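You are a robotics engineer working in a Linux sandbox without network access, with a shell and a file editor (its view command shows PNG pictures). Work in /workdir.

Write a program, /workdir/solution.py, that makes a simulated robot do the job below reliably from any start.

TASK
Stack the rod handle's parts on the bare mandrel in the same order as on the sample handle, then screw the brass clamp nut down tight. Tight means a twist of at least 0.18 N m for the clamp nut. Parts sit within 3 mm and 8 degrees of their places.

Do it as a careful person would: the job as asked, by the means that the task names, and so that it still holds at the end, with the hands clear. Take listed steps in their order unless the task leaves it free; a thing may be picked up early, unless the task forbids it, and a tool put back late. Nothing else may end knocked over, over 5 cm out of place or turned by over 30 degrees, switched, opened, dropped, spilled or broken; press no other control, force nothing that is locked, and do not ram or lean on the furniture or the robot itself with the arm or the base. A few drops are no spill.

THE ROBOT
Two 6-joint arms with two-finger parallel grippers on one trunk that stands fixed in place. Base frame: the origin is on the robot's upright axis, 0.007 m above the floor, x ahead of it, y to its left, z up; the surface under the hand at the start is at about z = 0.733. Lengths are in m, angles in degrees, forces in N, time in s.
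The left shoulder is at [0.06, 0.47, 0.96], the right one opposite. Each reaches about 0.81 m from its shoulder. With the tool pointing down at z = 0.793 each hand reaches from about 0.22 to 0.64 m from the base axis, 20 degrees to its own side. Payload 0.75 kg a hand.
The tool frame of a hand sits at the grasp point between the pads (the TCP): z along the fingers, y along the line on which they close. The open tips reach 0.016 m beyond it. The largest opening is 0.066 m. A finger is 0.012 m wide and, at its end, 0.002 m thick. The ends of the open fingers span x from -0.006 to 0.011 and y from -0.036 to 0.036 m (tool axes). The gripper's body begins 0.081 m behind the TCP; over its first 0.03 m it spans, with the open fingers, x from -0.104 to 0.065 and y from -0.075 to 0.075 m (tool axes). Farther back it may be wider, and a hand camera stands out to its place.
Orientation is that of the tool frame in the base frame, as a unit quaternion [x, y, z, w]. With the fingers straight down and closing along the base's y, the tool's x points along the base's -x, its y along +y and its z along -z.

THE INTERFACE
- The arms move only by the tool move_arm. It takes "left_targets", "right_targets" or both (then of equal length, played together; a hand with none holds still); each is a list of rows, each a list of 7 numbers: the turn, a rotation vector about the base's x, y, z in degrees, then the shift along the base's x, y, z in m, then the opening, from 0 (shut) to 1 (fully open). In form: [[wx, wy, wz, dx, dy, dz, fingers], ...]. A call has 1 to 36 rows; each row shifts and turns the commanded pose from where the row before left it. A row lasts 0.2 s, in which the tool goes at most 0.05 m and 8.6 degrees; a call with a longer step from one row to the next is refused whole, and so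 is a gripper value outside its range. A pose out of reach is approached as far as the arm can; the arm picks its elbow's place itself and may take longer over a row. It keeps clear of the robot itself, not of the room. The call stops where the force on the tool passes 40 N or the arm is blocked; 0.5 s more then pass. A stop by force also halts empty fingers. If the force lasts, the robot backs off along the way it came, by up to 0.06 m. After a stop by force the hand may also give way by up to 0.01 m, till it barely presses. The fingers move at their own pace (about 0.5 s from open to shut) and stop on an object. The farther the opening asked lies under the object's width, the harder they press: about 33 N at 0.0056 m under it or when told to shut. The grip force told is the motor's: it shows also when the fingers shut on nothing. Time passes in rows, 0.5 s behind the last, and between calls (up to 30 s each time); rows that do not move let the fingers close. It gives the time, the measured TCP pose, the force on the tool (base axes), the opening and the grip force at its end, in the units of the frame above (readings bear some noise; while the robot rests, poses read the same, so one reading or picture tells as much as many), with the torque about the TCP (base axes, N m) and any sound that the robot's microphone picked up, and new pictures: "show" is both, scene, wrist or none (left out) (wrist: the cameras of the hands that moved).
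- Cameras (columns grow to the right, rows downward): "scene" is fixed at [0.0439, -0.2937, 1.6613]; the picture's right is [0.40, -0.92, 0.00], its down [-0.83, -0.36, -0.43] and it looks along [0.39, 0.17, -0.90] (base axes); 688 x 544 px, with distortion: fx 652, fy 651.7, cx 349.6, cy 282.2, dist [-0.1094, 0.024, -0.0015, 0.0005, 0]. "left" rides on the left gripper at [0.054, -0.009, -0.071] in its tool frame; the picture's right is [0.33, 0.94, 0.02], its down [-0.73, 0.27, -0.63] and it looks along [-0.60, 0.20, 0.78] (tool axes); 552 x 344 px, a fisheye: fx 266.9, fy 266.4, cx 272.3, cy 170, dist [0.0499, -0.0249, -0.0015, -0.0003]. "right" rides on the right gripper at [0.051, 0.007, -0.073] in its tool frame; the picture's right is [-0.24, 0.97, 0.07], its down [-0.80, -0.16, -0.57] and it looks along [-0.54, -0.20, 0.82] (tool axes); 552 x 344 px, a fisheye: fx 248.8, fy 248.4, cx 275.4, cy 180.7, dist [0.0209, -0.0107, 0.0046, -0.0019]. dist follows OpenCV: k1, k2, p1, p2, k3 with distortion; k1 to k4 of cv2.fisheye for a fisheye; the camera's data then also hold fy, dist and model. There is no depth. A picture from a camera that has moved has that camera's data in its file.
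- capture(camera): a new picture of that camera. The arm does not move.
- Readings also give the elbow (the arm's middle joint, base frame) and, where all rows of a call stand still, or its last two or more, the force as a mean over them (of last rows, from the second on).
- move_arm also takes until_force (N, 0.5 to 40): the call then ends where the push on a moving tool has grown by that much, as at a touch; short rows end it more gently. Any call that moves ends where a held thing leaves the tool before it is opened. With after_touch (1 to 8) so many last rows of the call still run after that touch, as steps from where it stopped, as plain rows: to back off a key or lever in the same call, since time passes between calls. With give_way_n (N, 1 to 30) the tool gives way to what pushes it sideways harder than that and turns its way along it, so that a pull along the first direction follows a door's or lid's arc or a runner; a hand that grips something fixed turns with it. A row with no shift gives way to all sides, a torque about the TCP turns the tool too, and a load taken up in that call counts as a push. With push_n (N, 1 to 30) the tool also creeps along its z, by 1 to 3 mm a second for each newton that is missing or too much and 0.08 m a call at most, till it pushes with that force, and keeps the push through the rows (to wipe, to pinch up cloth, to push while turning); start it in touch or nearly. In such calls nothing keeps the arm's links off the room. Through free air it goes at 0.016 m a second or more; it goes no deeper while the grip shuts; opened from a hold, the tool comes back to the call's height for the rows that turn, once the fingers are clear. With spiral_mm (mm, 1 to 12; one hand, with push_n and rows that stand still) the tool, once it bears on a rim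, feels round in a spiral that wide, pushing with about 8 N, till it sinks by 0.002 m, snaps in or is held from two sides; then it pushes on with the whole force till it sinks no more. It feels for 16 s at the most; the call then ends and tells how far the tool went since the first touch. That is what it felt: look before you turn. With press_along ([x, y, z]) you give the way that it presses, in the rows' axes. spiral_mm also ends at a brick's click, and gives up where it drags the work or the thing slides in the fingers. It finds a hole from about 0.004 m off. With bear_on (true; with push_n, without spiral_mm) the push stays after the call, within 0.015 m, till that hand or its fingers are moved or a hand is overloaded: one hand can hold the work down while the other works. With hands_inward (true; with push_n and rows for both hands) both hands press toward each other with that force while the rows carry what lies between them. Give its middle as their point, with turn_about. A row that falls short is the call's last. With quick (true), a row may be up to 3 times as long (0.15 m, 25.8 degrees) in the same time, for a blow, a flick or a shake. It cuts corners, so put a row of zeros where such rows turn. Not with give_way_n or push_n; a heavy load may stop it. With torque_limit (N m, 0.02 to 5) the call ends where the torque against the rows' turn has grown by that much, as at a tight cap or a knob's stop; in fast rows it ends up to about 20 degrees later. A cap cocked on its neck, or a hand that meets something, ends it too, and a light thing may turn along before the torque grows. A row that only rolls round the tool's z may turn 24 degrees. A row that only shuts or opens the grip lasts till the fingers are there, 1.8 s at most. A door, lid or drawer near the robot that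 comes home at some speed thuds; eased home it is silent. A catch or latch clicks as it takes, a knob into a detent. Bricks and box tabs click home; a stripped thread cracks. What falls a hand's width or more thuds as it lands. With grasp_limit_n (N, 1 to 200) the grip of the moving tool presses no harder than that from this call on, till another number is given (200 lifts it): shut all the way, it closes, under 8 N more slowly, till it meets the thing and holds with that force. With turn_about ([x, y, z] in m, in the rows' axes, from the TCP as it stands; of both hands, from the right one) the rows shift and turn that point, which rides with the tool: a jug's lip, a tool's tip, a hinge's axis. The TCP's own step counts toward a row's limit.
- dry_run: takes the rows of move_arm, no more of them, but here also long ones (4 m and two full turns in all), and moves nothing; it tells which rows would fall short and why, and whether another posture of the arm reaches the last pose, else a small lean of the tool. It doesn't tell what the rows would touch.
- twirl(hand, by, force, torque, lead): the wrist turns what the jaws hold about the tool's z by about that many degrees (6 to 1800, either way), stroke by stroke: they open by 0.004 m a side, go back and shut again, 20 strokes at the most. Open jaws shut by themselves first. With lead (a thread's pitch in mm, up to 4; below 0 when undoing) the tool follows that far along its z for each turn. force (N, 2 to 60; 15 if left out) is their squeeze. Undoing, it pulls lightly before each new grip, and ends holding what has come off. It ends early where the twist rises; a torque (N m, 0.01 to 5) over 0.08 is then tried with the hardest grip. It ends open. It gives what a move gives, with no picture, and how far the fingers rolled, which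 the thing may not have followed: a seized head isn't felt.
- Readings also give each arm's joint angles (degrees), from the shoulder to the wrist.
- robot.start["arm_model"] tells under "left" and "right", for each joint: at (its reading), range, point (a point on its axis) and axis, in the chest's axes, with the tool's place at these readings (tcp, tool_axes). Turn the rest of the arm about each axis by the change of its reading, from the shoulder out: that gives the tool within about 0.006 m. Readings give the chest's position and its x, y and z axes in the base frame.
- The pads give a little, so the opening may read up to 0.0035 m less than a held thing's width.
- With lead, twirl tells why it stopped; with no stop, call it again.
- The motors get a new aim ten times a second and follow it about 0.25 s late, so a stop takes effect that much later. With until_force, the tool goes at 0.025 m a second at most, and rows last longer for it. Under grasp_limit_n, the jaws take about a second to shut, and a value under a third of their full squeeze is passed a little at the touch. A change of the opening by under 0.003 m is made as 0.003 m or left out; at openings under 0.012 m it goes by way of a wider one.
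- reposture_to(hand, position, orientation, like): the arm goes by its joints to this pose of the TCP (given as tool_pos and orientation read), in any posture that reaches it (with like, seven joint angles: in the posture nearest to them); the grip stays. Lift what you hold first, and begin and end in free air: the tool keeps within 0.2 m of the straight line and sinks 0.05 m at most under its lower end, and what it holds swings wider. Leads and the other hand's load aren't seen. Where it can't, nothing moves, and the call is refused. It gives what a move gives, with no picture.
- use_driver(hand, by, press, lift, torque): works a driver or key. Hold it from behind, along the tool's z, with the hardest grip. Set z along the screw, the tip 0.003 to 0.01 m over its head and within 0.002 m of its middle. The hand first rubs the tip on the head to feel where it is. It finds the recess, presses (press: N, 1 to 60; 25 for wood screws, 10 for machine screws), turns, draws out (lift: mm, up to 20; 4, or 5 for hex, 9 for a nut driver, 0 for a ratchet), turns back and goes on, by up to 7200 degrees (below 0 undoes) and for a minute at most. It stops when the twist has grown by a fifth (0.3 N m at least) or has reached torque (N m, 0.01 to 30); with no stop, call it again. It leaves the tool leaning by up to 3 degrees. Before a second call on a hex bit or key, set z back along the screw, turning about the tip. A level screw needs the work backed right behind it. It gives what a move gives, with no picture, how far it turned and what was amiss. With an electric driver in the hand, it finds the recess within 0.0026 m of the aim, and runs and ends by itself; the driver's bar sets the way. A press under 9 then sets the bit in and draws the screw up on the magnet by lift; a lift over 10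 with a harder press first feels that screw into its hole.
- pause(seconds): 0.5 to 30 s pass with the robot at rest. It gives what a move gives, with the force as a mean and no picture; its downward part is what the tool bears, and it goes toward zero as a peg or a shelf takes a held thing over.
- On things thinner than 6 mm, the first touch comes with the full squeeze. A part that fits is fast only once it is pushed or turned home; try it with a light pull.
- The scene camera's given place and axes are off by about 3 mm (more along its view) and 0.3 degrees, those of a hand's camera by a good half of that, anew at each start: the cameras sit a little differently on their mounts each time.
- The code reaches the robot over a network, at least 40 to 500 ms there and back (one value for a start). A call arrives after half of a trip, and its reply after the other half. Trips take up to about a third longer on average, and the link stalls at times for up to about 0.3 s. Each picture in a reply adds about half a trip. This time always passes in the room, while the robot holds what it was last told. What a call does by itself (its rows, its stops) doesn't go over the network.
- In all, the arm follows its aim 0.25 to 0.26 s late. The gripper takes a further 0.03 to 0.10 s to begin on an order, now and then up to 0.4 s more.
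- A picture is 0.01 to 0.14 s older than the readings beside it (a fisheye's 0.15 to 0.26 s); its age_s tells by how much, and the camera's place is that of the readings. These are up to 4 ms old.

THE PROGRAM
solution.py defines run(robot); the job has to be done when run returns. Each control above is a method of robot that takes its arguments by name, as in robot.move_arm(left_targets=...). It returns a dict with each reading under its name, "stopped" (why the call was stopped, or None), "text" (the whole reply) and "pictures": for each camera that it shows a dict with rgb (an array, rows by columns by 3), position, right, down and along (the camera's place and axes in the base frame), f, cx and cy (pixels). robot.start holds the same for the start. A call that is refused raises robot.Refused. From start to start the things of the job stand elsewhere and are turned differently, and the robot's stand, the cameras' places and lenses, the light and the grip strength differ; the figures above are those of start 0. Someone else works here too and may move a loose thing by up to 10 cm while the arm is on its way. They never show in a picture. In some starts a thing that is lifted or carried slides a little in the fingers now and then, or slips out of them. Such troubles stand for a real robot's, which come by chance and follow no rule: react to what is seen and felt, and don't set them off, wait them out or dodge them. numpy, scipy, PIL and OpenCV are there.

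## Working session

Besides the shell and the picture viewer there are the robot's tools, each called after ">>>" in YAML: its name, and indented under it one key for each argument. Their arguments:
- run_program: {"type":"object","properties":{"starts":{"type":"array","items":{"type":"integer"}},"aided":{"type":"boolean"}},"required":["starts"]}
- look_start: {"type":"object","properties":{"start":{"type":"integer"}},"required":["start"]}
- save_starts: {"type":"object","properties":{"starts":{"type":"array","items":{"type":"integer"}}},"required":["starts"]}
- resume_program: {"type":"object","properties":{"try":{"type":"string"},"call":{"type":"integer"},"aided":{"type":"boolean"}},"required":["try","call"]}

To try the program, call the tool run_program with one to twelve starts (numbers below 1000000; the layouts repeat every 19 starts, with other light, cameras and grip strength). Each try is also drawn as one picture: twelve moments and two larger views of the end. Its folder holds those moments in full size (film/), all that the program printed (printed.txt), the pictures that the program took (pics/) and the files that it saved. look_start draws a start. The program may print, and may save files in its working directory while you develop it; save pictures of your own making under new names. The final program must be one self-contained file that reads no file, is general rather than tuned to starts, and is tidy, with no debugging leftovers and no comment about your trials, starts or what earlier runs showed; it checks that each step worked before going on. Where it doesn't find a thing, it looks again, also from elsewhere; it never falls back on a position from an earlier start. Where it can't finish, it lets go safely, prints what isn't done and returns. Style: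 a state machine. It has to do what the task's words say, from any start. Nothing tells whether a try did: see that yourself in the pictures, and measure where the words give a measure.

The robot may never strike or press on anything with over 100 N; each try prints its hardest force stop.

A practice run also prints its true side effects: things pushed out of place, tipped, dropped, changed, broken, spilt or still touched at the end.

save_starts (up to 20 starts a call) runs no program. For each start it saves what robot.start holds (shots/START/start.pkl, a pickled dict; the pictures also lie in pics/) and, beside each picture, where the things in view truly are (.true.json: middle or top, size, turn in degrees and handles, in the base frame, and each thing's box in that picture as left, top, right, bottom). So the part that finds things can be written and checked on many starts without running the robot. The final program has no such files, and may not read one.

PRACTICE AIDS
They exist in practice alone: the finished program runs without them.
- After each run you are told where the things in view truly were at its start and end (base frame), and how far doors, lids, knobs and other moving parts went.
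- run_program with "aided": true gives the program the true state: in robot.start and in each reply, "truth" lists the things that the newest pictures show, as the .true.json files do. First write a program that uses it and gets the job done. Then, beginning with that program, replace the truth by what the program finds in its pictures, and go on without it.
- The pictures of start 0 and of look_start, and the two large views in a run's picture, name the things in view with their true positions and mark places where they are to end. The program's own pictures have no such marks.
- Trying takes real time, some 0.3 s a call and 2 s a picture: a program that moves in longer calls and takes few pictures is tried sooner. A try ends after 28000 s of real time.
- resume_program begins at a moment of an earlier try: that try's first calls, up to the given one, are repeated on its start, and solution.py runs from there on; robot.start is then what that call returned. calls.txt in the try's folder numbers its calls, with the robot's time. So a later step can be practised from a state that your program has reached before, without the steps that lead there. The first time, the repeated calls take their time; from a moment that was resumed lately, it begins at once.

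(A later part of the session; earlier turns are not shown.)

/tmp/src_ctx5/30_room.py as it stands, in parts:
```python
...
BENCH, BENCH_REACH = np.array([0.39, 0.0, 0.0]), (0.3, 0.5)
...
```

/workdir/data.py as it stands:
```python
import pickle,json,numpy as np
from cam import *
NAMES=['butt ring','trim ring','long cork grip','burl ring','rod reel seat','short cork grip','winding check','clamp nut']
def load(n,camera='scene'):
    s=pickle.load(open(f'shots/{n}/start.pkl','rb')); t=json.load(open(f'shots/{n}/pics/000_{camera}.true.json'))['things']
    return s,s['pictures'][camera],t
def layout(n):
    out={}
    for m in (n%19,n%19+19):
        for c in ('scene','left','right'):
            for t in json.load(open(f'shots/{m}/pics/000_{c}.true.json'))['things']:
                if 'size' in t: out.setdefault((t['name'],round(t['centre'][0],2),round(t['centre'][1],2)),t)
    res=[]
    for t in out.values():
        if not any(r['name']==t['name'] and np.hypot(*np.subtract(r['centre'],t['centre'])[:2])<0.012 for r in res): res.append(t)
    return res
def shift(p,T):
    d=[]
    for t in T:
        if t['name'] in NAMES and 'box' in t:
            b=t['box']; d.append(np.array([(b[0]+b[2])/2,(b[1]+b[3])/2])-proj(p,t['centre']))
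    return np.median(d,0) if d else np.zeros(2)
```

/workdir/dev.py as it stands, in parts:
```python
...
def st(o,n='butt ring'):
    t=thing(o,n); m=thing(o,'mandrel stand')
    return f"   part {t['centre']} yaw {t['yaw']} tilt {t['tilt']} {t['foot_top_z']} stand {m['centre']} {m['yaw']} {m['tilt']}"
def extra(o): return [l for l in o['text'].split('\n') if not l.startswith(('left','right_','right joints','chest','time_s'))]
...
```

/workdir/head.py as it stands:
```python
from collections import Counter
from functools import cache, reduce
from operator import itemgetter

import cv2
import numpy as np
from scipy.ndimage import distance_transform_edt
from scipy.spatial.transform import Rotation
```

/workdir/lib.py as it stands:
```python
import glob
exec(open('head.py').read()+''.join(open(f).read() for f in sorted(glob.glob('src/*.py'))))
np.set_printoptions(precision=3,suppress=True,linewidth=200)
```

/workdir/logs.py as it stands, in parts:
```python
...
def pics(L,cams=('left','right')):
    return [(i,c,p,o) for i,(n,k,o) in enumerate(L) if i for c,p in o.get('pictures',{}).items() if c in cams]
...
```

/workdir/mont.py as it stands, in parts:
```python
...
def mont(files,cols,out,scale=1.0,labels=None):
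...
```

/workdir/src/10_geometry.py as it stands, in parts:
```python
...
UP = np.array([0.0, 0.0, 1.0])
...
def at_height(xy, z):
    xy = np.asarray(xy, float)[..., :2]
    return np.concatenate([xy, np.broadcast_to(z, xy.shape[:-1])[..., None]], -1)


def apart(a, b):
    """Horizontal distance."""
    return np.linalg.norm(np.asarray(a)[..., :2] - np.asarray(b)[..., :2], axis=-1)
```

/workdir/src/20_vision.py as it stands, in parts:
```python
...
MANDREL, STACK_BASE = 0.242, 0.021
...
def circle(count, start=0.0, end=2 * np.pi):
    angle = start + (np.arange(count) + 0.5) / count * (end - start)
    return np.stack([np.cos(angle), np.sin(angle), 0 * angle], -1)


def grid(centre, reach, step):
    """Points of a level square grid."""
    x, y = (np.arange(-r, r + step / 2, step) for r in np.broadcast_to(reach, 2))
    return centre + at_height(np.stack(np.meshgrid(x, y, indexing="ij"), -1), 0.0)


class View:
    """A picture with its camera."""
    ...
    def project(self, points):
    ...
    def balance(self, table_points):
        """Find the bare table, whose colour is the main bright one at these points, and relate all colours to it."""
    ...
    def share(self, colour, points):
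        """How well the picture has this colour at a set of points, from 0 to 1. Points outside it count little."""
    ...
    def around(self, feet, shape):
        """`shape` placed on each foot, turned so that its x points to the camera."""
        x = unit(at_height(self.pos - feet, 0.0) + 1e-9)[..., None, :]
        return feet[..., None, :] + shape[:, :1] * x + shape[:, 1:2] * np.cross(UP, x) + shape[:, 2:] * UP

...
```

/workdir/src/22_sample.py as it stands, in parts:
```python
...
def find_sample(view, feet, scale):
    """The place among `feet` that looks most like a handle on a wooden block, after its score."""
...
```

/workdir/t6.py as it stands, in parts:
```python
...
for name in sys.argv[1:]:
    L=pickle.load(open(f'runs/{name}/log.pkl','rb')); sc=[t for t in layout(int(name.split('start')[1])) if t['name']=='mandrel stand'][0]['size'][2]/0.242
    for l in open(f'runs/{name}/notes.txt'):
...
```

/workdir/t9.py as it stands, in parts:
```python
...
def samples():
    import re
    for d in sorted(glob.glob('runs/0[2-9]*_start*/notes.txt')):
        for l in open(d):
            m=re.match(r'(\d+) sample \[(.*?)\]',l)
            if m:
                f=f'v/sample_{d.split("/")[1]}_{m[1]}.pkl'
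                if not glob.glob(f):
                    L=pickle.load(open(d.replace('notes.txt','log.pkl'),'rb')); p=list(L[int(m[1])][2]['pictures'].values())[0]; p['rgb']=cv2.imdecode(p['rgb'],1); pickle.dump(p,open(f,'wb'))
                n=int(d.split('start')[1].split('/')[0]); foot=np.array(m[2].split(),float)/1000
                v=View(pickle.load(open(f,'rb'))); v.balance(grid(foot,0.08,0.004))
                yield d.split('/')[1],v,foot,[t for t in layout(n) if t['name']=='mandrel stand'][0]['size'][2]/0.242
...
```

>>> run_program:
  starts: [0,1,2,3,5,6,7,8,9,10]
  aided: true

```text
start 0: the program ran to its end; ended at 79 s after 22 calls; force stops 0; side effects: none; picture: runs/027_start0/film.png
truly, at the start (base frame, m): mandrel stand middle [0.412, -0.026, 0.845], turned -83.0 degrees; butt ring middle [0.222, -0.181, 0.739], turned -4.0 degrees; trim ring middle [0.259, 0.012, 0.737], turned 38.0 degrees; long cork grip middle [0.342, -0.15, 0.755], turned -107.0 degrees; burl ring middle [0.437, -0.159, 0.738], turned 164.0 degrees; trim ring middle [0.332, -0.299, 0.737], turned 5.0 degrees; rod reel seat middle [0.389, -0.217, 0.761], turned 69.0 degrees; trim ring middle [0.331, -0.247, 0.737], turned -32.0 degrees; short cork grip middle [0.28, 0.068, 0.745], turned 4.0 degrees; burl ring middle [0.269, 0.115, 0.738], turned 107.0 degrees; winding check middle [0.323, 0.004, 0.737], turned -147.0 degrees; clamp nut middle [0.312, -0.053, 0.74], turned -22.0 degrees; sample rod handle middle [0.409, 0.091, 0.847], turned -101.0 degrees; lid middle [0.541, -0.097, 0.943], turned -94.0 degrees; water bottle middle [0.541, -0.097, 0.839], turned -94.0 degrees; spooler plug middle [0.579, 0.016, 0.795], turned -96.0 degrees
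truly, at the end (base frame, m): mandrel stand middle [0.412, -0.026, 0.845], turned -83.0 degrees; butt ring middle [0.222, -0.181, 0.739], turned -4.0 degrees; trim ring middle [0.259, 0.012, 0.737], turned 38.0 degrees; long cork grip middle [0.342, -0.15, 0.755], turned -107.0 degrees; burl ring middle [0.437, -0.159, 0.738], turned 164.0 degrees; trim ring middle [0.332, -0.299, 0.737], turned 5.0 degrees; rod reel seat middle [0.389, -0.217, 0.761], turned 69.0 degrees; trim ring middle [0.331, -0.247, 0.737], turned -32.0 degrees; short cork grip middle [0.28, 0.068, 0.745], turned 4.0 degrees; burl ring middle [0.269, 0.115, 0.738], turned 107.0 degrees; winding check middle [0.323, 0.004, 0.737], turned -147.0 degrees; clamp nut middle [0.312, -0.053, 0.74], turned -22.0 degrees; lid middle [0.541, -0.097, 0.943], turned -94.0 degrees; sample rod handle middle [0.409, 0.091, 0.847], turned -101.0 degrees; spooler plug middle [0.579, 0.016, 0.795], turned -96.0 degrees; water bottle middle [0.541, -0.097, 0.839], turned -94.0 degrees
truly, parts that move: power switch turns from -12 (shut) to 12 (open) degrees: 12 at the start, 12 to 12 on the way, 12 at the end; jog button slides from 0 (shut) to 4 (open) mm: -0 at the start, -0 to -0 on the way, -0 at the end; speed dial turns from 0 (shut) to 240 (open) degrees: 0 at the start, 0 to 0 on the way, 0 at the end; run switch turns from -22 (shut) to 22 (open) degrees: -22 at the start, -22 to -22 on the way, -22 at the end

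start 1: the program ran to its end; ended at 74 s after 22 calls; force stops 0; side effects: none; picture: runs/027_start1/film.png
truly, at the start (base frame, m): mandrel stand middle [0.495, -0.032, 0.851], turned -100.0 degrees; butt ring middle [0.403, -0.186, 0.745], turned 86.0 degrees; trim ring middle [0.416, 0.036, 0.743], turned -79.0 degrees; long cork grip middle [0.374, -0.03, 0.761], turned -119.0 degrees; burl ring middle [0.414, -0.073, 0.744], turned -5.0 degrees; trim ring middle [0.399, -0.286, 0.743], turned -75.0 degrees; rod reel seat middle [0.453, -0.29, 0.767], turned -1.0 degrees; trim ring middle [0.452, -0.131, 0.743], turned 85.0 degrees; short cork grip middle [0.48, 0.049, 0.751], turned -9.0 degrees; burl ring middle [0.457, -0.187, 0.744], turned -167.0 degrees; winding check middle [0.524, -0.181, 0.744], turned -33.0 degrees; clamp nut middle [0.346, -0.112, 0.746], turned -76.0 degrees; sample rod handle middle [0.531, 0.113, 0.853], turned -87.0 degrees; lid middle [0.608, -0.029, 0.949], turned -99.0 degrees; water bottle middle [0.608, -0.029, 0.845], turned -99.0 degrees; power switch middle [0.686, -0.524, 0.841], turned to 12.0 degrees (shut -12.0, open 12.0)
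truly, at the end (base frame, m): mandrel stand middle [0.495, -0.032, 0.851], turned -100.0 degrees; butt ring middle [0.403, -0.186, 0.745], turned 86.0 degrees; trim ring middle [0.416, 0.036, 0.743], turned -79.0 degrees; long cork grip middle [0.374, -0.03, 0.761], turned -119.0 degrees; burl ring middle [0.414, -0.073, 0.744], turned -5.0 degrees; trim ring middle [0.399, -0.286, 0.743], turned -75.0 degrees; rod reel seat middle [0.453, -0.29, 0.767], turned -1.0 degrees; trim ring middle [0.452, -0.131, 0.743], turned 85.0 degrees; short cork grip middle [0.48, 0.049, 0.751], turned -9.0 degrees; burl ring middle [0.457, -0.187, 0.744], turned -167.0 degrees; winding check middle [0.524, -0.181, 0.744], turned -33.0 degrees; clamp nut middle [0.346, -0.112, 0.746], turned -76.0 degrees; lid middle [0.608, -0.029, 0.949], turned -99.0 degrees; sample rod handle middle [0.531, 0.113, 0.853], turned -87.0 degrees; water bottle middle [0.608, -0.029, 0.845], turned -99.0 degrees; spooler plug middle [0.683, 0.055, 0.801], turned -92.0 degrees
truly, parts that move: power switch turns from -12 (shut) to 12 (open) degrees: 12 at the start, 12 to 12 on the way, 12 at the end; jog button slides from 0 (shut) to 4 (open) mm: -0 at the start, -0 to -0 on the way, -0 at the end; speed dial turns from 0 (shut) to 240 (open) degrees: 0 at the start, 0 to 0 on the way, 0 at the end

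start 2: the program ran to its end; ended at 69 s after 22 calls; force stops 0; side effects: none; picture: runs/027_start2/film.png
truly, at the start (base frame, m): mandrel stand middle [0.291, 0.022, 0.843], turned -55.0 degrees; butt ring middle [0.321, 0.192, 0.737], turned 96.0 degrees; trim ring middle [0.202, -0.009, 0.734], turned 155.0 degrees; long cork grip middle [0.399, -0.223, 0.753], turned 8.0 degrees; burl ring middle [0.346, -0.211, 0.736], turned 38.0 degrees; trim ring middle [0.396, 0.006, 0.734], turned -174.0 degrees; rod reel seat middle [0.342, -0.068, 0.758], turned 106.0 degrees; trim ring middle [0.276, -0.171, 0.734], turned 116.0 degrees; short cork grip middle [0.248, 0.175, 0.742], turned 125.0 degrees; burl ring middle [0.313, -0.129, 0.736], turned -115.0 degrees; winding check middle [0.328, 0.234, 0.735], turned -33.0 degrees; clamp nut middle [0.405, -0.089, 0.737], turned 160.0 degrees; lid middle [0.465, 0.068, 0.94], turned -45.0 degrees; water bottle middle [0.465, 0.068, 0.837], turned -45.0 degrees; sample rod handle middle [0.393, 0.184, 0.845], turned -95.0 degrees; spooler plug middle [0.534, 0.163, 0.792], turned -88.0 degrees
truly, at the end (base frame, m): mandrel stand middle [0.291, 0.022, 0.843], turned -55.0 degrees; butt ring middle [0.321, 0.192, 0.737], turned 96.0 degrees; trim ring middle [0.202, -0.009, 0.734], turned 155.0 degrees; long cork grip middle [0.399, -0.223, 0.753], turned 8.0 degrees; burl ring middle [0.346, -0.211, 0.736], turned 38.0 degrees; trim ring middle [0.396, 0.006, 0.734], turned -174.0 degrees; rod reel seat middle [0.342, -0.068, 0.758], turned 106.0 degrees; trim ring middle [0.276, -0.171, 0.734], turned 116.0 degrees; short cork grip middle [0.248, 0.175, 0.742], turned 125.0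 degrees; burl ring middle [0.313, -0.129, 0.736], turned -115.0 degrees; winding check middle [0.328, 0.234, 0.735], turned -33.0 degrees; clamp nut middle [0.405, -0.089, 0.737], turned 160.0 degrees; lid middle [0.465, 0.068, 0.94], turned -45.0 degrees; water bottle middle [0.465, 0.068, 0.837], turned -45.0 degrees; spooler plug middle [0.534, 0.163, 0.792], turned -88.0 degrees; sample rod handle middle [0.393, 0.184, 0.845], turned -95.0 degrees
truly, parts that move: power switch turns from -12 (shut) to 12 (open) degrees: 12 at the start, 12 to 12 on the way, 12 at the end; jog button slides from 0 (shut) to 4 (open) mm: -0 at the start, -0 to -0 on the way, -0 at the end; speed dial turns from 0 (shut) to 240 (open) degrees: 0 at the start, 0 to 0 on the way, 0 at the end; motor shaft turns from 0 (shut) to 360 (open) degrees: -0 at the start, -0 to -0 on the way, -0 at the end

start 3: the program ran to its end; ended at 70 s after 22 calls; force stops 0; side effects: none; picture: runs/027_start3/film.png
truly, at the start (base frame, m): mandrel stand middle [0.326, 0.091, 0.861], turned -179.0 degrees; butt ring middle [0.322, 0.218, 0.756], turned 141.0 degrees; trim ring middle [0.227, 0.274, 0.753], turned 33.0 degrees; long cork grip middle [0.401, -0.023, 0.771], turned 21.0 degrees; burl ring middle [0.299, -0.044, 0.755], turned 168.0 degrees; trim ring middle [0.332, 0.011, 0.753], turned 10.0 degrees; rod reel seat middle [0.357, -0.065, 0.777], turned -52.0 degrees; trim ring middle [0.229, 0.105, 0.753], turned 64.0 degrees; short cork grip middle [0.22, -0.026, 0.761], turned -18.0 degrees; burl ring middle [0.355, -0.178, 0.755], turned -120.0 degrees; winding check middle [0.241, 0.193, 0.754], turned 10.0 degrees; clamp nut middle [0.291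, -0.097, 0.756], turned 14.0 degrees; lid middle [0.514, 0.112, 0.959], turned -112.0 degrees; sample rod handle middle [0.408, 0.226, 0.863], turned -102.0 degrees; water bottle middle [0.514, 0.112, 0.856], turned -112.0 degrees; spooler plug middle [0.526, 0.206, 0.811], turned -91.0 degrees
truly, at the end (base frame, m): mandrel stand middle [0.326, 0.091, 0.861], turned -179.0 degrees; butt ring middle [0.322, 0.218, 0.756], turned 141.0 degrees; trim ring middle [0.227, 0.274, 0.753], turned 33.0 degrees; long cork grip middle [0.401, -0.023, 0.771], turned 21.0 degrees; burl ring middle [0.299, -0.044, 0.755], turned 168.0 degrees; trim ring middle [0.332, 0.011, 0.753], turned 10.0 degrees; rod reel seat middle [0.357, -0.065, 0.777], turned -52.0 degrees; trim ring middle [0.229, 0.105, 0.753], turned 64.0 degrees; short cork grip middle [0.22, -0.026, 0.761], turned -18.0 degrees; burl ring middle [0.355, -0.178, 0.755], turned -120.0 degrees; winding check middle [0.241, 0.193, 0.754], turned 10.0 degrees; clamp nut middle [0.291, -0.097, 0.756], turned 14.0 degrees; lid middle [0.514, 0.112, 0.959], turned -112.0 degrees; water bottle middle [0.514, 0.112, 0.856], turned -112.0 degrees; spooler plug middle [0.526, 0.206, 0.811], turned -91.0 degrees; sample rod handle middle [0.408, 0.226, 0.863], turned -102.0 degrees
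truly, parts that move: power switch turns from -12 (shut) to 12 (open) degrees: 12 at the start, 12 to 12 on the way, 12 at the end; motor shaft turns from 0 (shut) to 360 (open) degrees: -0 at the start, -0 to -0 on the way, -0 at the end; jog button slides from 0 (shut) to 4 (open) mm: -0 at the start, -0 to -0 on the way, -0 at the end; speed dial turns from 0 (shut) to 240 (open) degrees: 0 at the start, 0 to 0 on the way, 0 at the end; line guide slides from -50 (shut) to 36 (open) mm: 0 at the start, 0 to 0 on the way, 0 at the end

start 5: the program ran to its end; ended at 70 s after 22 calls; force stops 0; side effects: none; picture: runs/027_start5/film.png
truly, at the start (base frame, m): mandrel stand middle [0.445, 0.085, 0.845], turned -88.0 degrees; butt ring middle [0.357, 0.129, 0.739], turned -90.0 degrees; trim ring middle [0.332, 0.245, 0.737], turned -132.0 degrees; long cork grip middle [0.494, -0.076, 0.755], turned -145.0 degrees; burl ring middle [0.316, 0.098, 0.738], turned 60.0 degrees; trim ring middle [0.502, -0.132, 0.737], turned -14.0 degrees; rod reel seat middle [0.334, -0.202, 0.761], turned -134.0 degrees; trim ring middle [0.328, 0.044, 0.737], turned -38.0 degrees; short cork grip middle [0.36, 0.005, 0.745], turned 12.0 degrees; burl ring middle [0.387, -0.081, 0.738], turned -167.0 degrees; winding check middle [0.332, -0.058, 0.737], turned 144.0 degrees; clamp nut middle [0.452, -0.06, 0.74], turned -98.0 degrees; power switch middle [0.702, -0.372, 0.835], turned to 12.0 degrees (shut -12.0, open 12.0); jog button middle [0.703, -0.37, 0.809], slid to -0.0 (shut 0.0, open 0.004); speed dial middle [0.736, -0.374, 0.834], turned to 0.0 degrees (shut 0.0, open 240.0); sample rod handle middle [0.462, 0.199, 0.846], turned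 -98.0 degrees
truly, at the end (base frame, m): mandrel stand middle [0.445, 0.085, 0.845], turned -88.0 degrees; butt ring middle [0.357, 0.129, 0.739], turned -90.0 degrees; trim ring middle [0.332, 0.245, 0.737], turned -132.0 degrees; long cork grip middle [0.494, -0.076, 0.755], turned -145.0 degrees; burl ring middle [0.316, 0.098, 0.738], turned 60.0 degrees; trim ring middle [0.502, -0.132, 0.737], turned -14.0 degrees; rod reel seat middle [0.334, -0.202, 0.761], turned -134.0 degrees; trim ring middle [0.328, 0.044, 0.737], turned -38.0 degrees; short cork grip middle [0.36, 0.005, 0.745], turned 12.0 degrees; burl ring middle [0.387, -0.081, 0.738], turned -167.0 degrees; winding check middle [0.332, -0.058, 0.737], turned 144.0 degrees; clamp nut middle [0.452, -0.06, 0.74], turned -98.0 degrees; lid middle [0.62, 0.094, 0.943], turned -26.0 degrees; sample rod handle middle [0.462, 0.199, 0.846], turned -98.0 degrees; water bottle middle [0.62, 0.094, 0.839], turned -26.0 degrees; spooler plug middle [0.618, 0.202, 0.795], turned -84.0 degrees
truly, parts that move: power switch turns from -12 (shut) to 12 (open) degrees: 12 at the start, 12 to 12 on the way, 12 at the end; jog button slides from 0 (shut) to 4 (open) mm: -0 at the start, -0 to -0 on the way, -0 at the end; speed dial turns from 0 (shut) to 240 (open) degrees: 0 at the start, 0 to 0 on the way, 0 at the end

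start 6: the program ran to its end; ended at 71 s after 22 calls; force stops 0; side effects: none; picture: runs/027_start6/film.png
truly, at the start (base frame, m): mandrel stand middle [0.497, 0.237, 0.86], turned -103.0 degrees; butt ring middle [0.539, -0.016, 0.748], turned 143.0 degrees; trim ring middle [0.295, 0.267, 0.745], turned 57.0 degrees; long cork grip middle [0.451, -0.119, 0.764], turned 69.0 degrees; burl ring middle [0.434, -0.03, 0.747], turned 48.0 degrees; trim ring middle [0.405, 0.132, 0.745], turned 48.0 degrees; rod reel seat middle [0.466, 0.059, 0.77], turned 98.0 degrees; trim ring middle [0.421, 0.045, 0.745], turned -150.0 degrees; short cork grip middle [0.351, 0.052, 0.753], turned -101.0 degrees; burl ring middle [0.361, 0.19, 0.747], turned -52.0 degrees; winding check middle [0.37, -0.118, 0.746], turned 112.0 degrees; clamp nut middle [0.352, -0.062, 0.748], turned -129.0 degrees; sample rod handle middle [0.379, 0.277, 0.861], turned -77.0 degrees; lid middle [0.552, 0.132, 0.951], turned -83.0 degrees; water bottle middle [0.552, 0.132, 0.847], turned -83.0 degrees; spooler plug middle [0.653, 0.27, 0.803], turned -84.0 degrees
truly, at the end (base frame, m): mandrel stand middle [0.497, 0.237, 0.86], turned -103.0 degrees; butt ring middle [0.539, -0.016, 0.748], turned 143.0 degrees; trim ring middle [0.295, 0.267, 0.745], turned 57.0 degrees; long cork grip middle [0.451, -0.119, 0.764], turned 69.0 degrees; burl ring middle [0.434, -0.03, 0.747], turned 48.0 degrees; trim ring middle [0.405, 0.132, 0.745], turned 48.0 degrees; rod reel seat middle [0.466, 0.059, 0.77], turned 98.0 degrees; trim ring middle [0.421, 0.045, 0.745], turned -150.0 degrees; short cork grip middle [0.351, 0.052, 0.753], turned -101.0 degrees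; burl ring middle [0.361, 0.19, 0.747], turned -52.0 degrees; winding check middle [0.37, -0.118, 0.746], turned 112.0 degrees; clamp nut middle [0.352, -0.062, 0.748], turned -129.0 degrees; lid middle [0.552, 0.132, 0.951], turned -83.0 degrees; water bottle middle [0.552, 0.132, 0.847], turned -83.0 degrees; sample rod handle middle [0.379, 0.277, 0.861], turned -77.0 degrees; spooler plug middle [0.653, 0.27, 0.803], turned -84.0 degrees
truly, parts that move: power switch turns from -12 (shut) to 12 (open) degrees: 12 at the start, 12 to 12 on the way, 12 at the end

start 7: the program ran to its end; ended at 72 s after 22 calls; force stops 0; side effects: none; picture: runs/027_start7/film.png
truly, at the start (base frame, m): mandrel stand middle [0.428, -0.012, 0.859], turned -84.0 degrees; butt ring middle [0.261, -0.008, 0.751], turned -162.0 degrees; trim ring middle [0.458, -0.115, 0.748], turned -72.0 degrees; long cork grip middle [0.438, -0.264, 0.767], turned -30.0 degrees; burl ring middle [0.356, 0.059, 0.75], turned -177.0 degrees; trim ring middle [0.409, -0.15, 0.748], turned -169.0 degrees; rod reel seat middle [0.319, -0.036, 0.773], turned 80.0 degrees; trim ring middle [0.438, -0.182, 0.748], turned -142.0 degrees; short cork grip middle [0.288, -0.178, 0.757], turned -169.0 degrees; burl ring middle [0.3, 0.063, 0.75], turned 5.0 degrees; winding check middle [0.297, -0.252, 0.749], turned 3.0 degrees; clamp nut middle [0.316, -0.107, 0.752], turned 165.0 degrees; lid middle [0.566, -0.051, 0.954], turned -99.0 degrees; water bottle middle [0.566, -0.051, 0.851], turned -99.0 degrees; soaking tub middle [0.564, -0.193, 0.782], turned -90.0 degrees; sample rod handle middle [0.475, 0.088, 0.86], turned -82.0 degrees
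truly, at the end (base frame, m): mandrel stand middle [0.428, -0.012, 0.859], turned -84.0 degrees; butt ring middle [0.261, -0.008, 0.751], turned -162.0 degrees; trim ring middle [0.458, -0.115, 0.748], turned -72.0 degrees; long cork grip middle [0.438, -0.264, 0.767], turned -30.0 degrees; burl ring middle [0.356, 0.059, 0.75], turned -177.0 degrees; trim ring middle [0.409, -0.15, 0.748], turned -169.0 degrees; rod reel seat middle [0.319, -0.036, 0.773], turned 80.0 degrees; trim ring middle [0.438, -0.182, 0.748], turned -142.0 degrees; short cork grip middle [0.288, -0.178, 0.757], turned -169.0 degrees; burl ring middle [0.3, 0.063, 0.75], turned 5.0 degrees; winding check middle [0.297, -0.252, 0.749], turned 3.0 degrees; clamp nut middle [0.316, -0.107, 0.752], turned 165.0 degrees; lid middle [0.566, -0.051, 0.954], turned -99.0 degrees; sample rod handle middle [0.475, 0.088, 0.86], turned -82.0 degrees; spooler plug middle [0.58, 0.057, 0.806], turned -90.0 degrees; water bottle middle [0.566, -0.051, 0.851], turned -99.0 degrees
truly, parts that move: power switch turns from -12 (shut) to 12 (open) degrees: 12 at the start, 12 to 12 on the way, 12 at the end; jog button slides from 0 (shut) to 4 (open) mm: -0 at the start, -0 to -0 on the way, -0 at the end

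start 8: the program ran to its end; ended at 75 s after 22 calls; force stops 0; side effects: none; picture: runs/027_start8/film.png
truly, at the start (base frame, m): mandrel stand middle [0.395, 0.076, 0.85], turned 86.0 degrees; butt ring middle [0.476, -0.077, 0.744], turned 31.0 degrees; trim ring middle [0.314, 0.173, 0.741], turned -132.0 degrees; long cork grip middle [0.324, -0.087, 0.76], turned 26.0 degrees; burl ring middle [0.394, -0.083, 0.743], turned 105.0 degrees; trim ring middle [0.455, -0.21, 0.741], turned 130.0 degrees; rod reel seat middle [0.455, 0.022, 0.766], turned 110.0 degrees; trim ring middle [0.412, -0.107, 0.741], turned 105.0 degrees; short cork grip middle [0.289, 0.217, 0.75], turned -99.0 degrees; burl ring middle [0.295, -0.055, 0.743], turned -173.0 degrees; winding check middle [0.279, 0.123, 0.742], turned -84.0 degrees; clamp nut middle [0.285, 0.02, 0.745], turned 179.0 degrees; lid middle [0.51, 0.066, 0.948], turned -77.0 degrees; sample rod handle middle [0.449, 0.203, 0.852], turned -104.0 degrees; water bottle middle [0.51, 0.066, 0.844], turned -77.0 degrees; spooler plug middle [0.582, 0.156, 0.8], turned -89.0 degrees
truly, at the end (base frame, m): mandrel stand middle [0.395, 0.076, 0.85], turned 86.0 degrees; butt ring middle [0.476, -0.077, 0.744], turned 31.0 degrees; trim ring middle [0.314, 0.173, 0.741], turned -132.0 degrees; long cork grip middle [0.324, -0.087, 0.76], turned 26.0 degrees; burl ring middle [0.394, -0.083, 0.743], turned 105.0 degrees; trim ring middle [0.455, -0.21, 0.741], turned 130.0 degrees; rod reel seat middle [0.455, 0.022, 0.766], turned 110.0 degrees; trim ring middle [0.412, -0.107, 0.741], turned 105.0 degrees; short cork grip middle [0.289, 0.217, 0.75], turned -99.0 degrees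; burl ring middle [0.295, -0.055, 0.743], turned -173.0 degrees; winding check middle [0.279, 0.123, 0.742], turned -84.0 degrees; clamp nut middle [0.285, 0.02, 0.745], turned 179.0 degrees; lid middle [0.51, 0.066, 0.948], turned -77.0 degrees; water bottle middle [0.51, 0.066, 0.844], turned -77.0 degrees; sample rod handle middle [0.449, 0.203, 0.852], turned -104.0 degrees; spooler plug middle [0.582, 0.156, 0.8], turned -89.0 degrees
truly, parts that move: motor shaft turns from 0 (shut) to 360 (open) degrees: -0 at the start, -0 to -0 on the way, -0 at the end; power switch turns from -12 (shut) to 12 (open) degrees: 12 at the start, 12 to 12 on the way, 12 at the end

start 9: the program ran to its end; ended at 68 s after 22 calls; force stops 0; side effects: none; picture: runs/027_start9/film.png
truly, at the start (base frame, m): mandrel stand middle [0.335, 0.164, 0.865], turned 124.0 degrees; butt ring middle [0.494, 0.084, 0.753], turned -103.0 degrees; trim ring middle [0.37, -0.043, 0.75], turned 23.0 degrees; long cork grip middle [0.487, 0.04, 0.769], turned 65.0 degrees; burl ring middle [0.452, 0.127, 0.752], turned -7.0 degrees; trim ring middle [0.477, -0.022, 0.75], turned -3.0 degrees; rod reel seat middle [0.396, -0.132, 0.775], turned -150.0 degrees; trim ring middle [0.325, 0.009, 0.75], turned 67.0 degrees; short cork grip middle [0.519, 0.159, 0.758], turned -17.0 degrees; burl ring middle [0.531, -0.089, 0.752], turned -4.0 degrees; winding check middle [0.359, -0.162, 0.751], turned 16.0 degrees; clamp nut middle [0.434, -0.078, 0.753], turned 162.0 degrees; lid middle [0.575, 0.104, 0.956], turned -124.0 degrees; water bottle middle [0.575, 0.104, 0.852], turned -124.0 degrees; soaking tub middle [0.636, -0.058, 0.781], turned -89.0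 degrees; sample rod handle middle [0.481, 0.246, 0.867], turned -82.0 degrees
truly, at the end (base frame, m): mandrel stand middle [0.335, 0.164, 0.865], turned 124.0 degrees; butt ring middle [0.494, 0.084, 0.753], turned -103.0 degrees; trim ring middle [0.37, -0.043, 0.75], turned 23.0 degrees; long cork grip middle [0.487, 0.04, 0.769], turned 65.0 degrees; burl ring middle [0.452, 0.127, 0.752], turned -7.0 degrees; trim ring middle [0.477, -0.022, 0.75], turned -3.0 degrees; rod reel seat middle [0.396, -0.132, 0.775], turned -150.0 degrees; trim ring middle [0.325, 0.009, 0.75], turned 67.0 degrees; short cork grip middle [0.519, 0.159, 0.758], turned -17.0 degrees; burl ring middle [0.531, -0.089, 0.752], turned -4.0 degrees; winding check middle [0.359, -0.162, 0.751], turned 16.0 degrees; clamp nut middle [0.434, -0.078, 0.753], turned 162.0 degrees; lid middle [0.575, 0.104, 0.956], turned -124.0 degrees; water bottle middle [0.575, 0.104, 0.852], turned -124.0 degrees; sample rod handle middle [0.481, 0.246, 0.867], turned -82.0 degrees; spooler plug middle [0.648, 0.192, 0.807], turned -89.0 degrees
truly, parts that move: power switch turns from -12 (shut) to 12 (open) degrees: 12 at the start, 12 to 12 on the way, 12 at the end

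start 10: the program ran to its end; ended at 70 s after 22 calls; force stops 0; side effects: none; picture: runs/027_start10/film.png
truly, at the start (base frame, m): mandrel stand middle [0.268, -0.17, 0.86], turned 179.0 degrees; butt ring middle [0.245, 0.068, 0.748], turned 139.0 degrees; trim ring middle [0.2, 0.023, 0.745], turned 144.0 degrees; long cork grip middle [0.377, -0.158, 0.765], turned 80.0 degrees; burl ring middle [0.31, 0.124, 0.747], turned -41.0 degrees; trim ring middle [0.363, -0.052, 0.745], turned 5.0 degrees; rod reel seat middle [0.365, 0.036, 0.771], turned 70.0 degrees; trim ring middle [0.275, 0.034, 0.745], turned -176.0 degrees; short cork grip middle [0.239, 0.217, 0.754], turned 41.0 degrees; burl ring middle [0.266, -0.014, 0.747], turned 94.0 degrees; winding check middle [0.363, 0.089, 0.746], turned -47.0 degrees; clamp nut middle [0.214, -0.037, 0.749], turned -28.0 degrees; lid middle [0.511, 0.075, 0.951], turned -109.0 degrees; water bottle middle [0.511, 0.075, 0.848], turned -109.0 degrees; power switch middle [0.527, -0.408, 0.844], turned to 12.0 degrees (shut -12.0, open 12.0); jog button middle [0.528, -0.406, 0.817], slid to -0.0 (shut 0.0, open 0.004)
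truly, at the end (base frame, m): mandrel stand middle [0.268, -0.17, 0.86], turned 179.0 degrees; butt ring middle [0.245, 0.068, 0.748], turned 139.0 degrees; trim ring middle [0.2, 0.023, 0.745], turned 144.0 degrees; long cork grip middle [0.377, -0.158, 0.765], turned 80.0 degrees; burl ring middle [0.31, 0.124, 0.747], turned -41.0 degrees; trim ring middle [0.363, -0.052, 0.745], turned 5.0 degrees; rod reel seat middle [0.365, 0.036, 0.771], turned 70.0 degrees; trim ring middle [0.275, 0.034, 0.745], turned -176.0 degrees; short cork grip middle [0.239, 0.217, 0.754], turned 41.0 degrees; burl ring middle [0.266, -0.014, 0.747], turned 94.0 degrees; winding check middle [0.363, 0.089, 0.746], turned -47.0 degrees; clamp nut middle [0.214, -0.037, 0.749], turned -28.0 degrees; lid middle [0.511, 0.075, 0.951], turned -109.0 degrees; water bottle middle [0.511, 0.075, 0.848], turned -109.0 degrees; spooler plug middle [0.546, 0.171, 0.803], turned -94.0 degrees; sample rod handle middle [0.454, 0.231, 0.861], turned -79.0 degrees
truly, parts that move: power switch turns from -12 (shut) to 12 (open) degrees: 12 at the start, 12 to 12 on the way, 12 at the end; jog button slides from 0 (shut) to 4 (open) mm: -0 at the start, -0 to -0 on the way, -0 at the end; speed dial turns from 0 (shut) to 240 (open) degrees: 0 at the start, 0 to 0 on the way, 0 at the end; run switch turns from -22 (shut) to 22 (open) degrees: -22 at the start, -22 to -22 on the way, -22 at the end; motor shaft turns from 0 (shut) to 360 (open) degrees: -0 at the start, -0 to -0 on the way, -0 at the end; line guide slides from -50 (shut) to 36 (open) mm: 0 at the start, 0 to 0 on the way, 0 at the end
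```

```bash
cd /workdir && export OMP_NUM_THREADS=1 && for d in runs/027*; do echo -n "${d#runs/027_} "; grep -E "^[0-9]+ (tip|rehearse)" $d/notes.txt | tr -s ' ' | tr '\n' ' ' | sed 's/rehearse \[[^]]*\]//'; echo; done; cat > t10.py <<'E'
from t9 import *
ims=[]
for name,v,foot,s in samples():
    if not name.startswith('027'): continue
    im=v.rgb.astype(np.uint8).copy(); 
    for z in (0,0.242): cv2.circle(im,tuple(v.project(foot+z*UP).astype(int)),3,(255,0,255),-1)
    im=im[:,150:400].copy(); cv2.putText(im,name[9:],(5,25),0,0.9,(255,0,0),2); ims.append(im)
ims+= [ims[0]*0]*(-len(ims)%12)
cv2.imwrite('v/s.png',cv2.resize(np.vstack([np.hstack(ims[i:i+12]) for i in range(0,len(ims),12)])[...,::-1],None,fx=0.6,fy=0.6,interpolation=cv2.INTER_AREA))
E
python t10.py
```

```text
start0 6 tip [415.3 -32.7 958.8] scale 0.919 table 0.7363 [-0.5 -4.4 0. ] [51. 9.] [-0.6 -1. 2.8 -2.5 -3.6 4.1 0.2 1.4 1.8] 9  rod [ 1.1 -2.1 222.5] stray [-0.3 -0.6 -0. ] 
start1 6 tip [495.2 -28.5 965.9] scale 0.922 table 0.7428 [-2.4 -1.2 0. ] [45. 21.] [-3.1 -2.5 4.9 -3.8 -4.5 7.3 -3.2 -0.9 3.4] 9  rod [ 0.3 -1. 223.1] stray [0.3 0.3 0. ] 
start10 6 tip [ 269.3 -169. 979.3] scale 0.984 table 0.7412 [0.6 1.8 0. ] [55. 0.] [-0.8 -0.9 2.5 -0.7 -1. 2.1 -0.4 -0.2 1. ] 9  rod [ -0.9 -0.2 238. ] stray [-0.9 -0.1 -0. ] 
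start2 6 tip [290.5 22.6 957.3] scale 0.914 table 0.7361 [ 1.4 -3. -0. ] [-63. 0.] [-1.2 1.2 5. -2. 1. 5.4 -0.5 1.8 5.3] 9  rod [ 1. 0.1 221.2] stray [-0.6 -1. 0. ] 
start3 6 tip [329.1 84.7 965.1] scale 0.936 table 0.7386 [-1.8 3.6 -0. ] [-55. 0.] [-0.6 1.7 3.7 -2. 1.7 3.8 -0.8 1.6 3.3] 9  rod [ -0.9 -1.1 226.4] stray [ 0.4 -0.1 0. ] 
start5 6 tip [445.6 84.5 954.6] scale 0.917 table 0.7328 [-0.9 0.8 -0. ] [-45. 2.] [-0.8 0.3 1.7 -0.8 0.1 2. -1.1 1.5 3.6] 9  rod [ -0.2 -0.5 221.9] stray [ 0.1 -0.2 -0. ] 
start6 6 tip [492.9 240.6 982.7] scale 0.976 table 0.7465 [ 1.1 -2.7 -0. ] [-28. 0.] [ 1.9 -0.3 -4.8 1.5 0.3 -3.9 2.1 -1.3 -2.8] 9  rod [ 0.9 0.5 236.2] stray [ 0.1 -0.1 -0. ] 
start7 6 tip [427.7 -17.9 975.9] scale 0.95 table 0.746 [ 0. -1.1 0. ] [51. 14.] [ 0.7 0.6 -1.4 0.2 0.2 -1.2 1.7 0.8 -1.7] 9  rod [ 0.4 -0.5 229.9] stray [ 0.4 -0.4 0. ] 
start8 6 tip [395.8 69.8 962. ] scale 0.916 table 0.7404 [0.9 0.7 0. ] [-50. 0.] [-2.3 1.5 6.5 -3. 1. 7.2 -1.3 2.8 6.9] 9  rod [ -0.1 -0.1 221.6] stray [-5. -2.2 0. ] 
start9 6 tip [334.2 160.5 984.4] scale 0.992 table 0.7443 [ 1.2 0.1 -0. ] [-48. 0.] [-0.6 0.4 1.5 -1.1 0.8 1.2 0.2 -0.1 0.7] 9  rod [ -0.2 0.4 240.1] stray [-0.5 0.2 -0. ] 
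```

View /workdir/v/s.png

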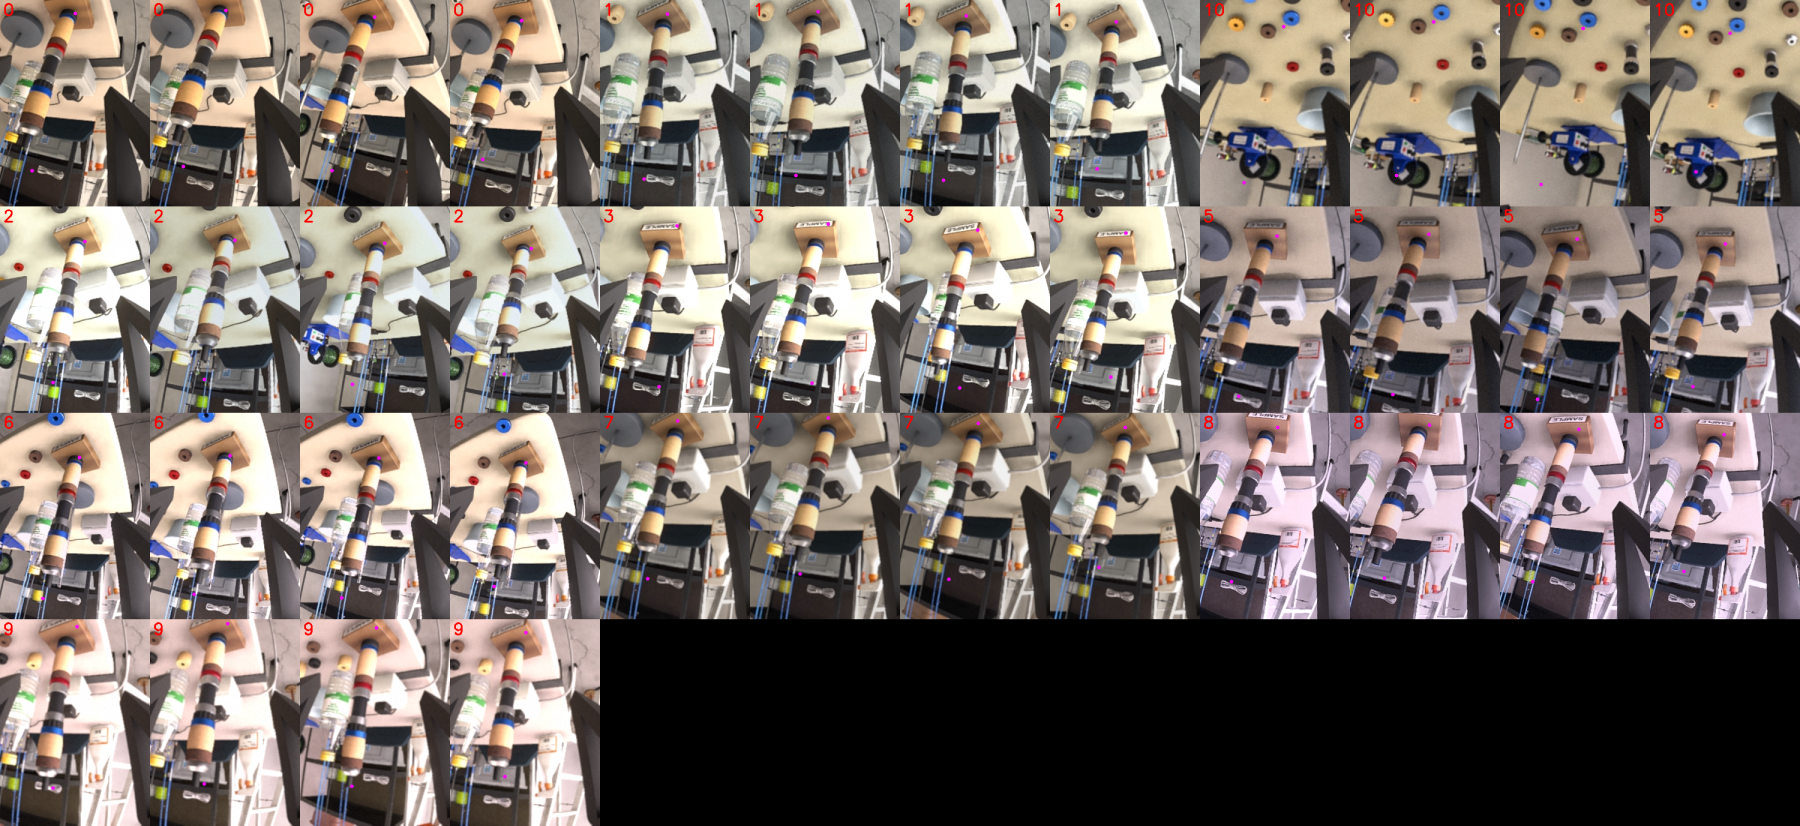

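```bash
cd /workdir && export OMP_NUM_THREADS=1 && cat > t11.py <<'E'
from lib import *; from logs import *; from mont import mont
L=log('027_start10'); P=pics(L,('scene',)); ims=[P[-1][2]['rgb'][100:444,:552,::-1]]
L=log('027_start8'); ims+=[L[i][2]['pictures']['left']['rgb'][...,::-1] for i in (7,9)]
mont(ims,3,'v/s.png')
E
python t11.py; grep -h sample runs/027_start10/notes.txt | head -1
```

```text
12 sample [276.    8.  741.2] 0.03 0 []
```

View /workdir/v/s.png

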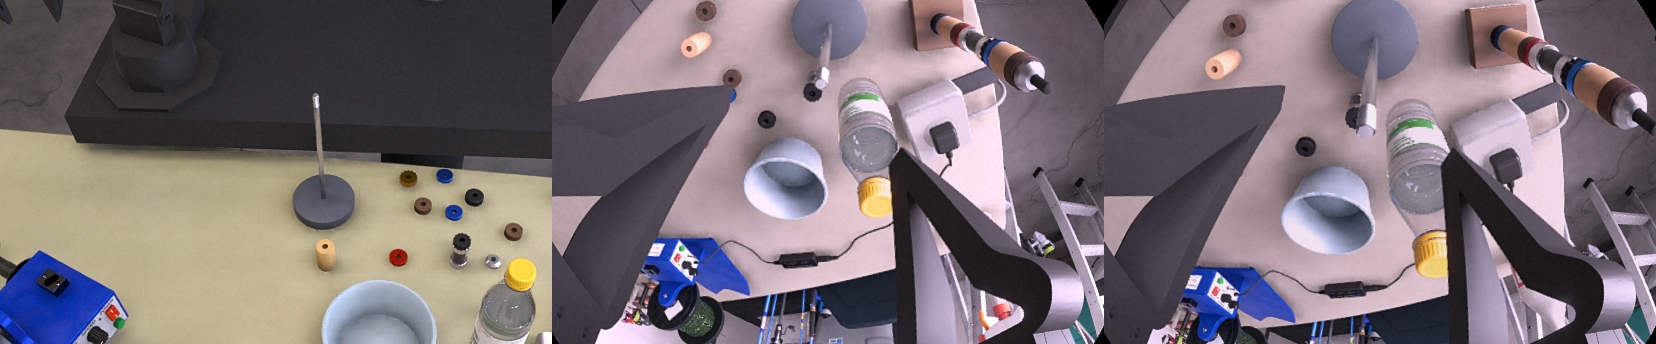

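```bash
cd /workdir && export OMP_NUM_THREADS=1 && cat > t4.py <<'E'
from lib import *; from data import *; from logs import *
def scenes(saved=True):
    for d in sorted(glob.glob('runs/0[2-9]*_start*')):
        f=f'v/scene_{d[5:]}.pkl'
        if not glob.glob(f):
            if not glob.glob(d+'/log.pkl'): continue
            L=pickle.load(open(d+'/log.pkl','rb')); P=pics(L,('scene',)); pickle.dump(P[0][2] if P and P[0][0]<5 else None,open(f,'wb'))
        p=pickle.load(open(f,'rb'))
        if p: p['rgb']=cv2.imdecode(p['rgb'],1); yield d[5:].replace('_start','_'),int(d.split('start')[1]),p
    if saved:
        for n in range(39): yield n,n,load(n)[1]
E
cat > t11.py <<'E'
from t4 import *; from mont import mont
ims=[]
for name,n,p in scenes():
    m=[t for t in layout(n) if t['name']=='sample rod handle']
    if not m: continue
    m=m[0]; z=m['foot_top_z'][0]; foot=at_height(m['centre'],z)
    v=View(p); v.balance(grid(BENCH+z*UP,(0.15,0.25),0.01)); scale=0.955
    def wood(feet, count, radius): return v.share("wood", v.around(feet, (circle(count, -2.4, 2.4) * radius + STACK_BASE * UP) * scale))
    feet=grid(BENCH+z*UP,BENCH_REACH,0.004).reshape(-1,3); w=wood(feet,16,0.028)-wood(feet,16,0.055); near=apart(feet,foot)<0.05
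    s,f=find_sample(v,grid(BENCH+z*UP,BENCH_REACH,0.002),scale)
    print(name,f"w{w[near].max():.2f}/{w[~near].max():.2f} s{s:.2f} e{apart(f,foot)*1000:.0f}",end=' | ')
    if w[near].max()<w[~near].max()+0.3 or apart(f,foot)>0.02:
        c=v.project(foot+0.08*UP); ims.append(cv2.getRectSubPix(p['rgb'][...,::-1].copy(),(200,200),tuple(map(float,c)))); cv2.putText(ims[-1],str(name),(3,14),0,0.5,(0,0,255),1)
mont(ims,8,'v/s.png')
E
python t11.py
```

```text
020_0 w0.96/0.31 s0.50 e14 | 020_1 w0.96/0.34 s0.54 e19 | 020_8 w0.93/0.39 s0.45 e9 | 021_1 w0.96/0.34 s0.54 e19 | 021_2 w0.96/0.34 s0.40 e7 | 021_4 w0.95/0.28 s0.54 e7 | 027_0 w0.96/0.31 s0.50 e14 | 027_1 w0.96/0.34 s0.54 e19 | 027_2 w0.96/0.34 s0.40 e7 | 027_3 w0.44/0.29 s0.57 e16 | 027_5 w0.85/0.27 s0.48 e15 | 027_6 w0.90/0.37 s0.56 e16 | 027_7 w0.59/0.37 s0.61 e19 | 027_8 w0.93/0.39 s0.45 e9 | 027_9 w0.89/0.35 s0.38 e15 | 0 w0.96/0.31 s0.48 e13 | 1 w0.96/0.33 s0.52 e19 | 2 w0.96/0.36 s0.37 e19 | 3 w0.45/0.31 s0.57 e16 | 4 w0.96/0.26 s0.57 e7 | 5 w0.87/0.28 s0.48 e17 | 6 w0.90/0.38 s0.56 e16 | 7 w0.59/0.35 s0.63 e16 | 8 w0.95/0.38 s0.49 e9 | 9 w0.90/0.33 s0.38 e14 | 11 w0.80/0.42 s0.59 e4 | 12 w0.91/0.36 s0.56 e12 | 13 w0.95/0.38 s0.55 e12 | 14 w0.65/0.49 s0.54 e3 | 15 w0.85/0.35 s0.51 e25 | 16 w0.95/0.38 s0.58 e7 | 17 w0.97/0.28 s0.55 e9 | 18 w0.93/0.30 s0.61 e25 | 19 w0.93/0.27 s0.48 e1 | 20 w0.97/0.27 s0.57 e17 | 21 w0.36/0.37 s0.34 e197 | 22 w0.15/0.44 s0.32 e89 | 23 w0.97/0.27 s0.58 e6 | 24 w0.97/0.27 s0.56 e7 | 25 w0.88/0.32 s0.50 e18 | 26 w0.96/0.35 s0.58 e15 | 27 w0.95/0.32 s0.37 e25 | 28 w0.96/0.31 s0.54 e13 | 30 w0.97/0.34 s0.60 e15 | 31 w0.87/0.39 s0.42 e21 | 32 w0.95/0.28 s0.47 e11 | 33 w0.89/0.39 s0.42 e6 | 34 w0.96/0.36 s0.54 e12 | 35 w0.94/0.36 s0.60 e4 | 36 w0.96/0.43 s0.67 e7 | 37 w0.52/0.41 s0.38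 e9 | 38 w0.95/0.26 s0.57 e11 | 
```

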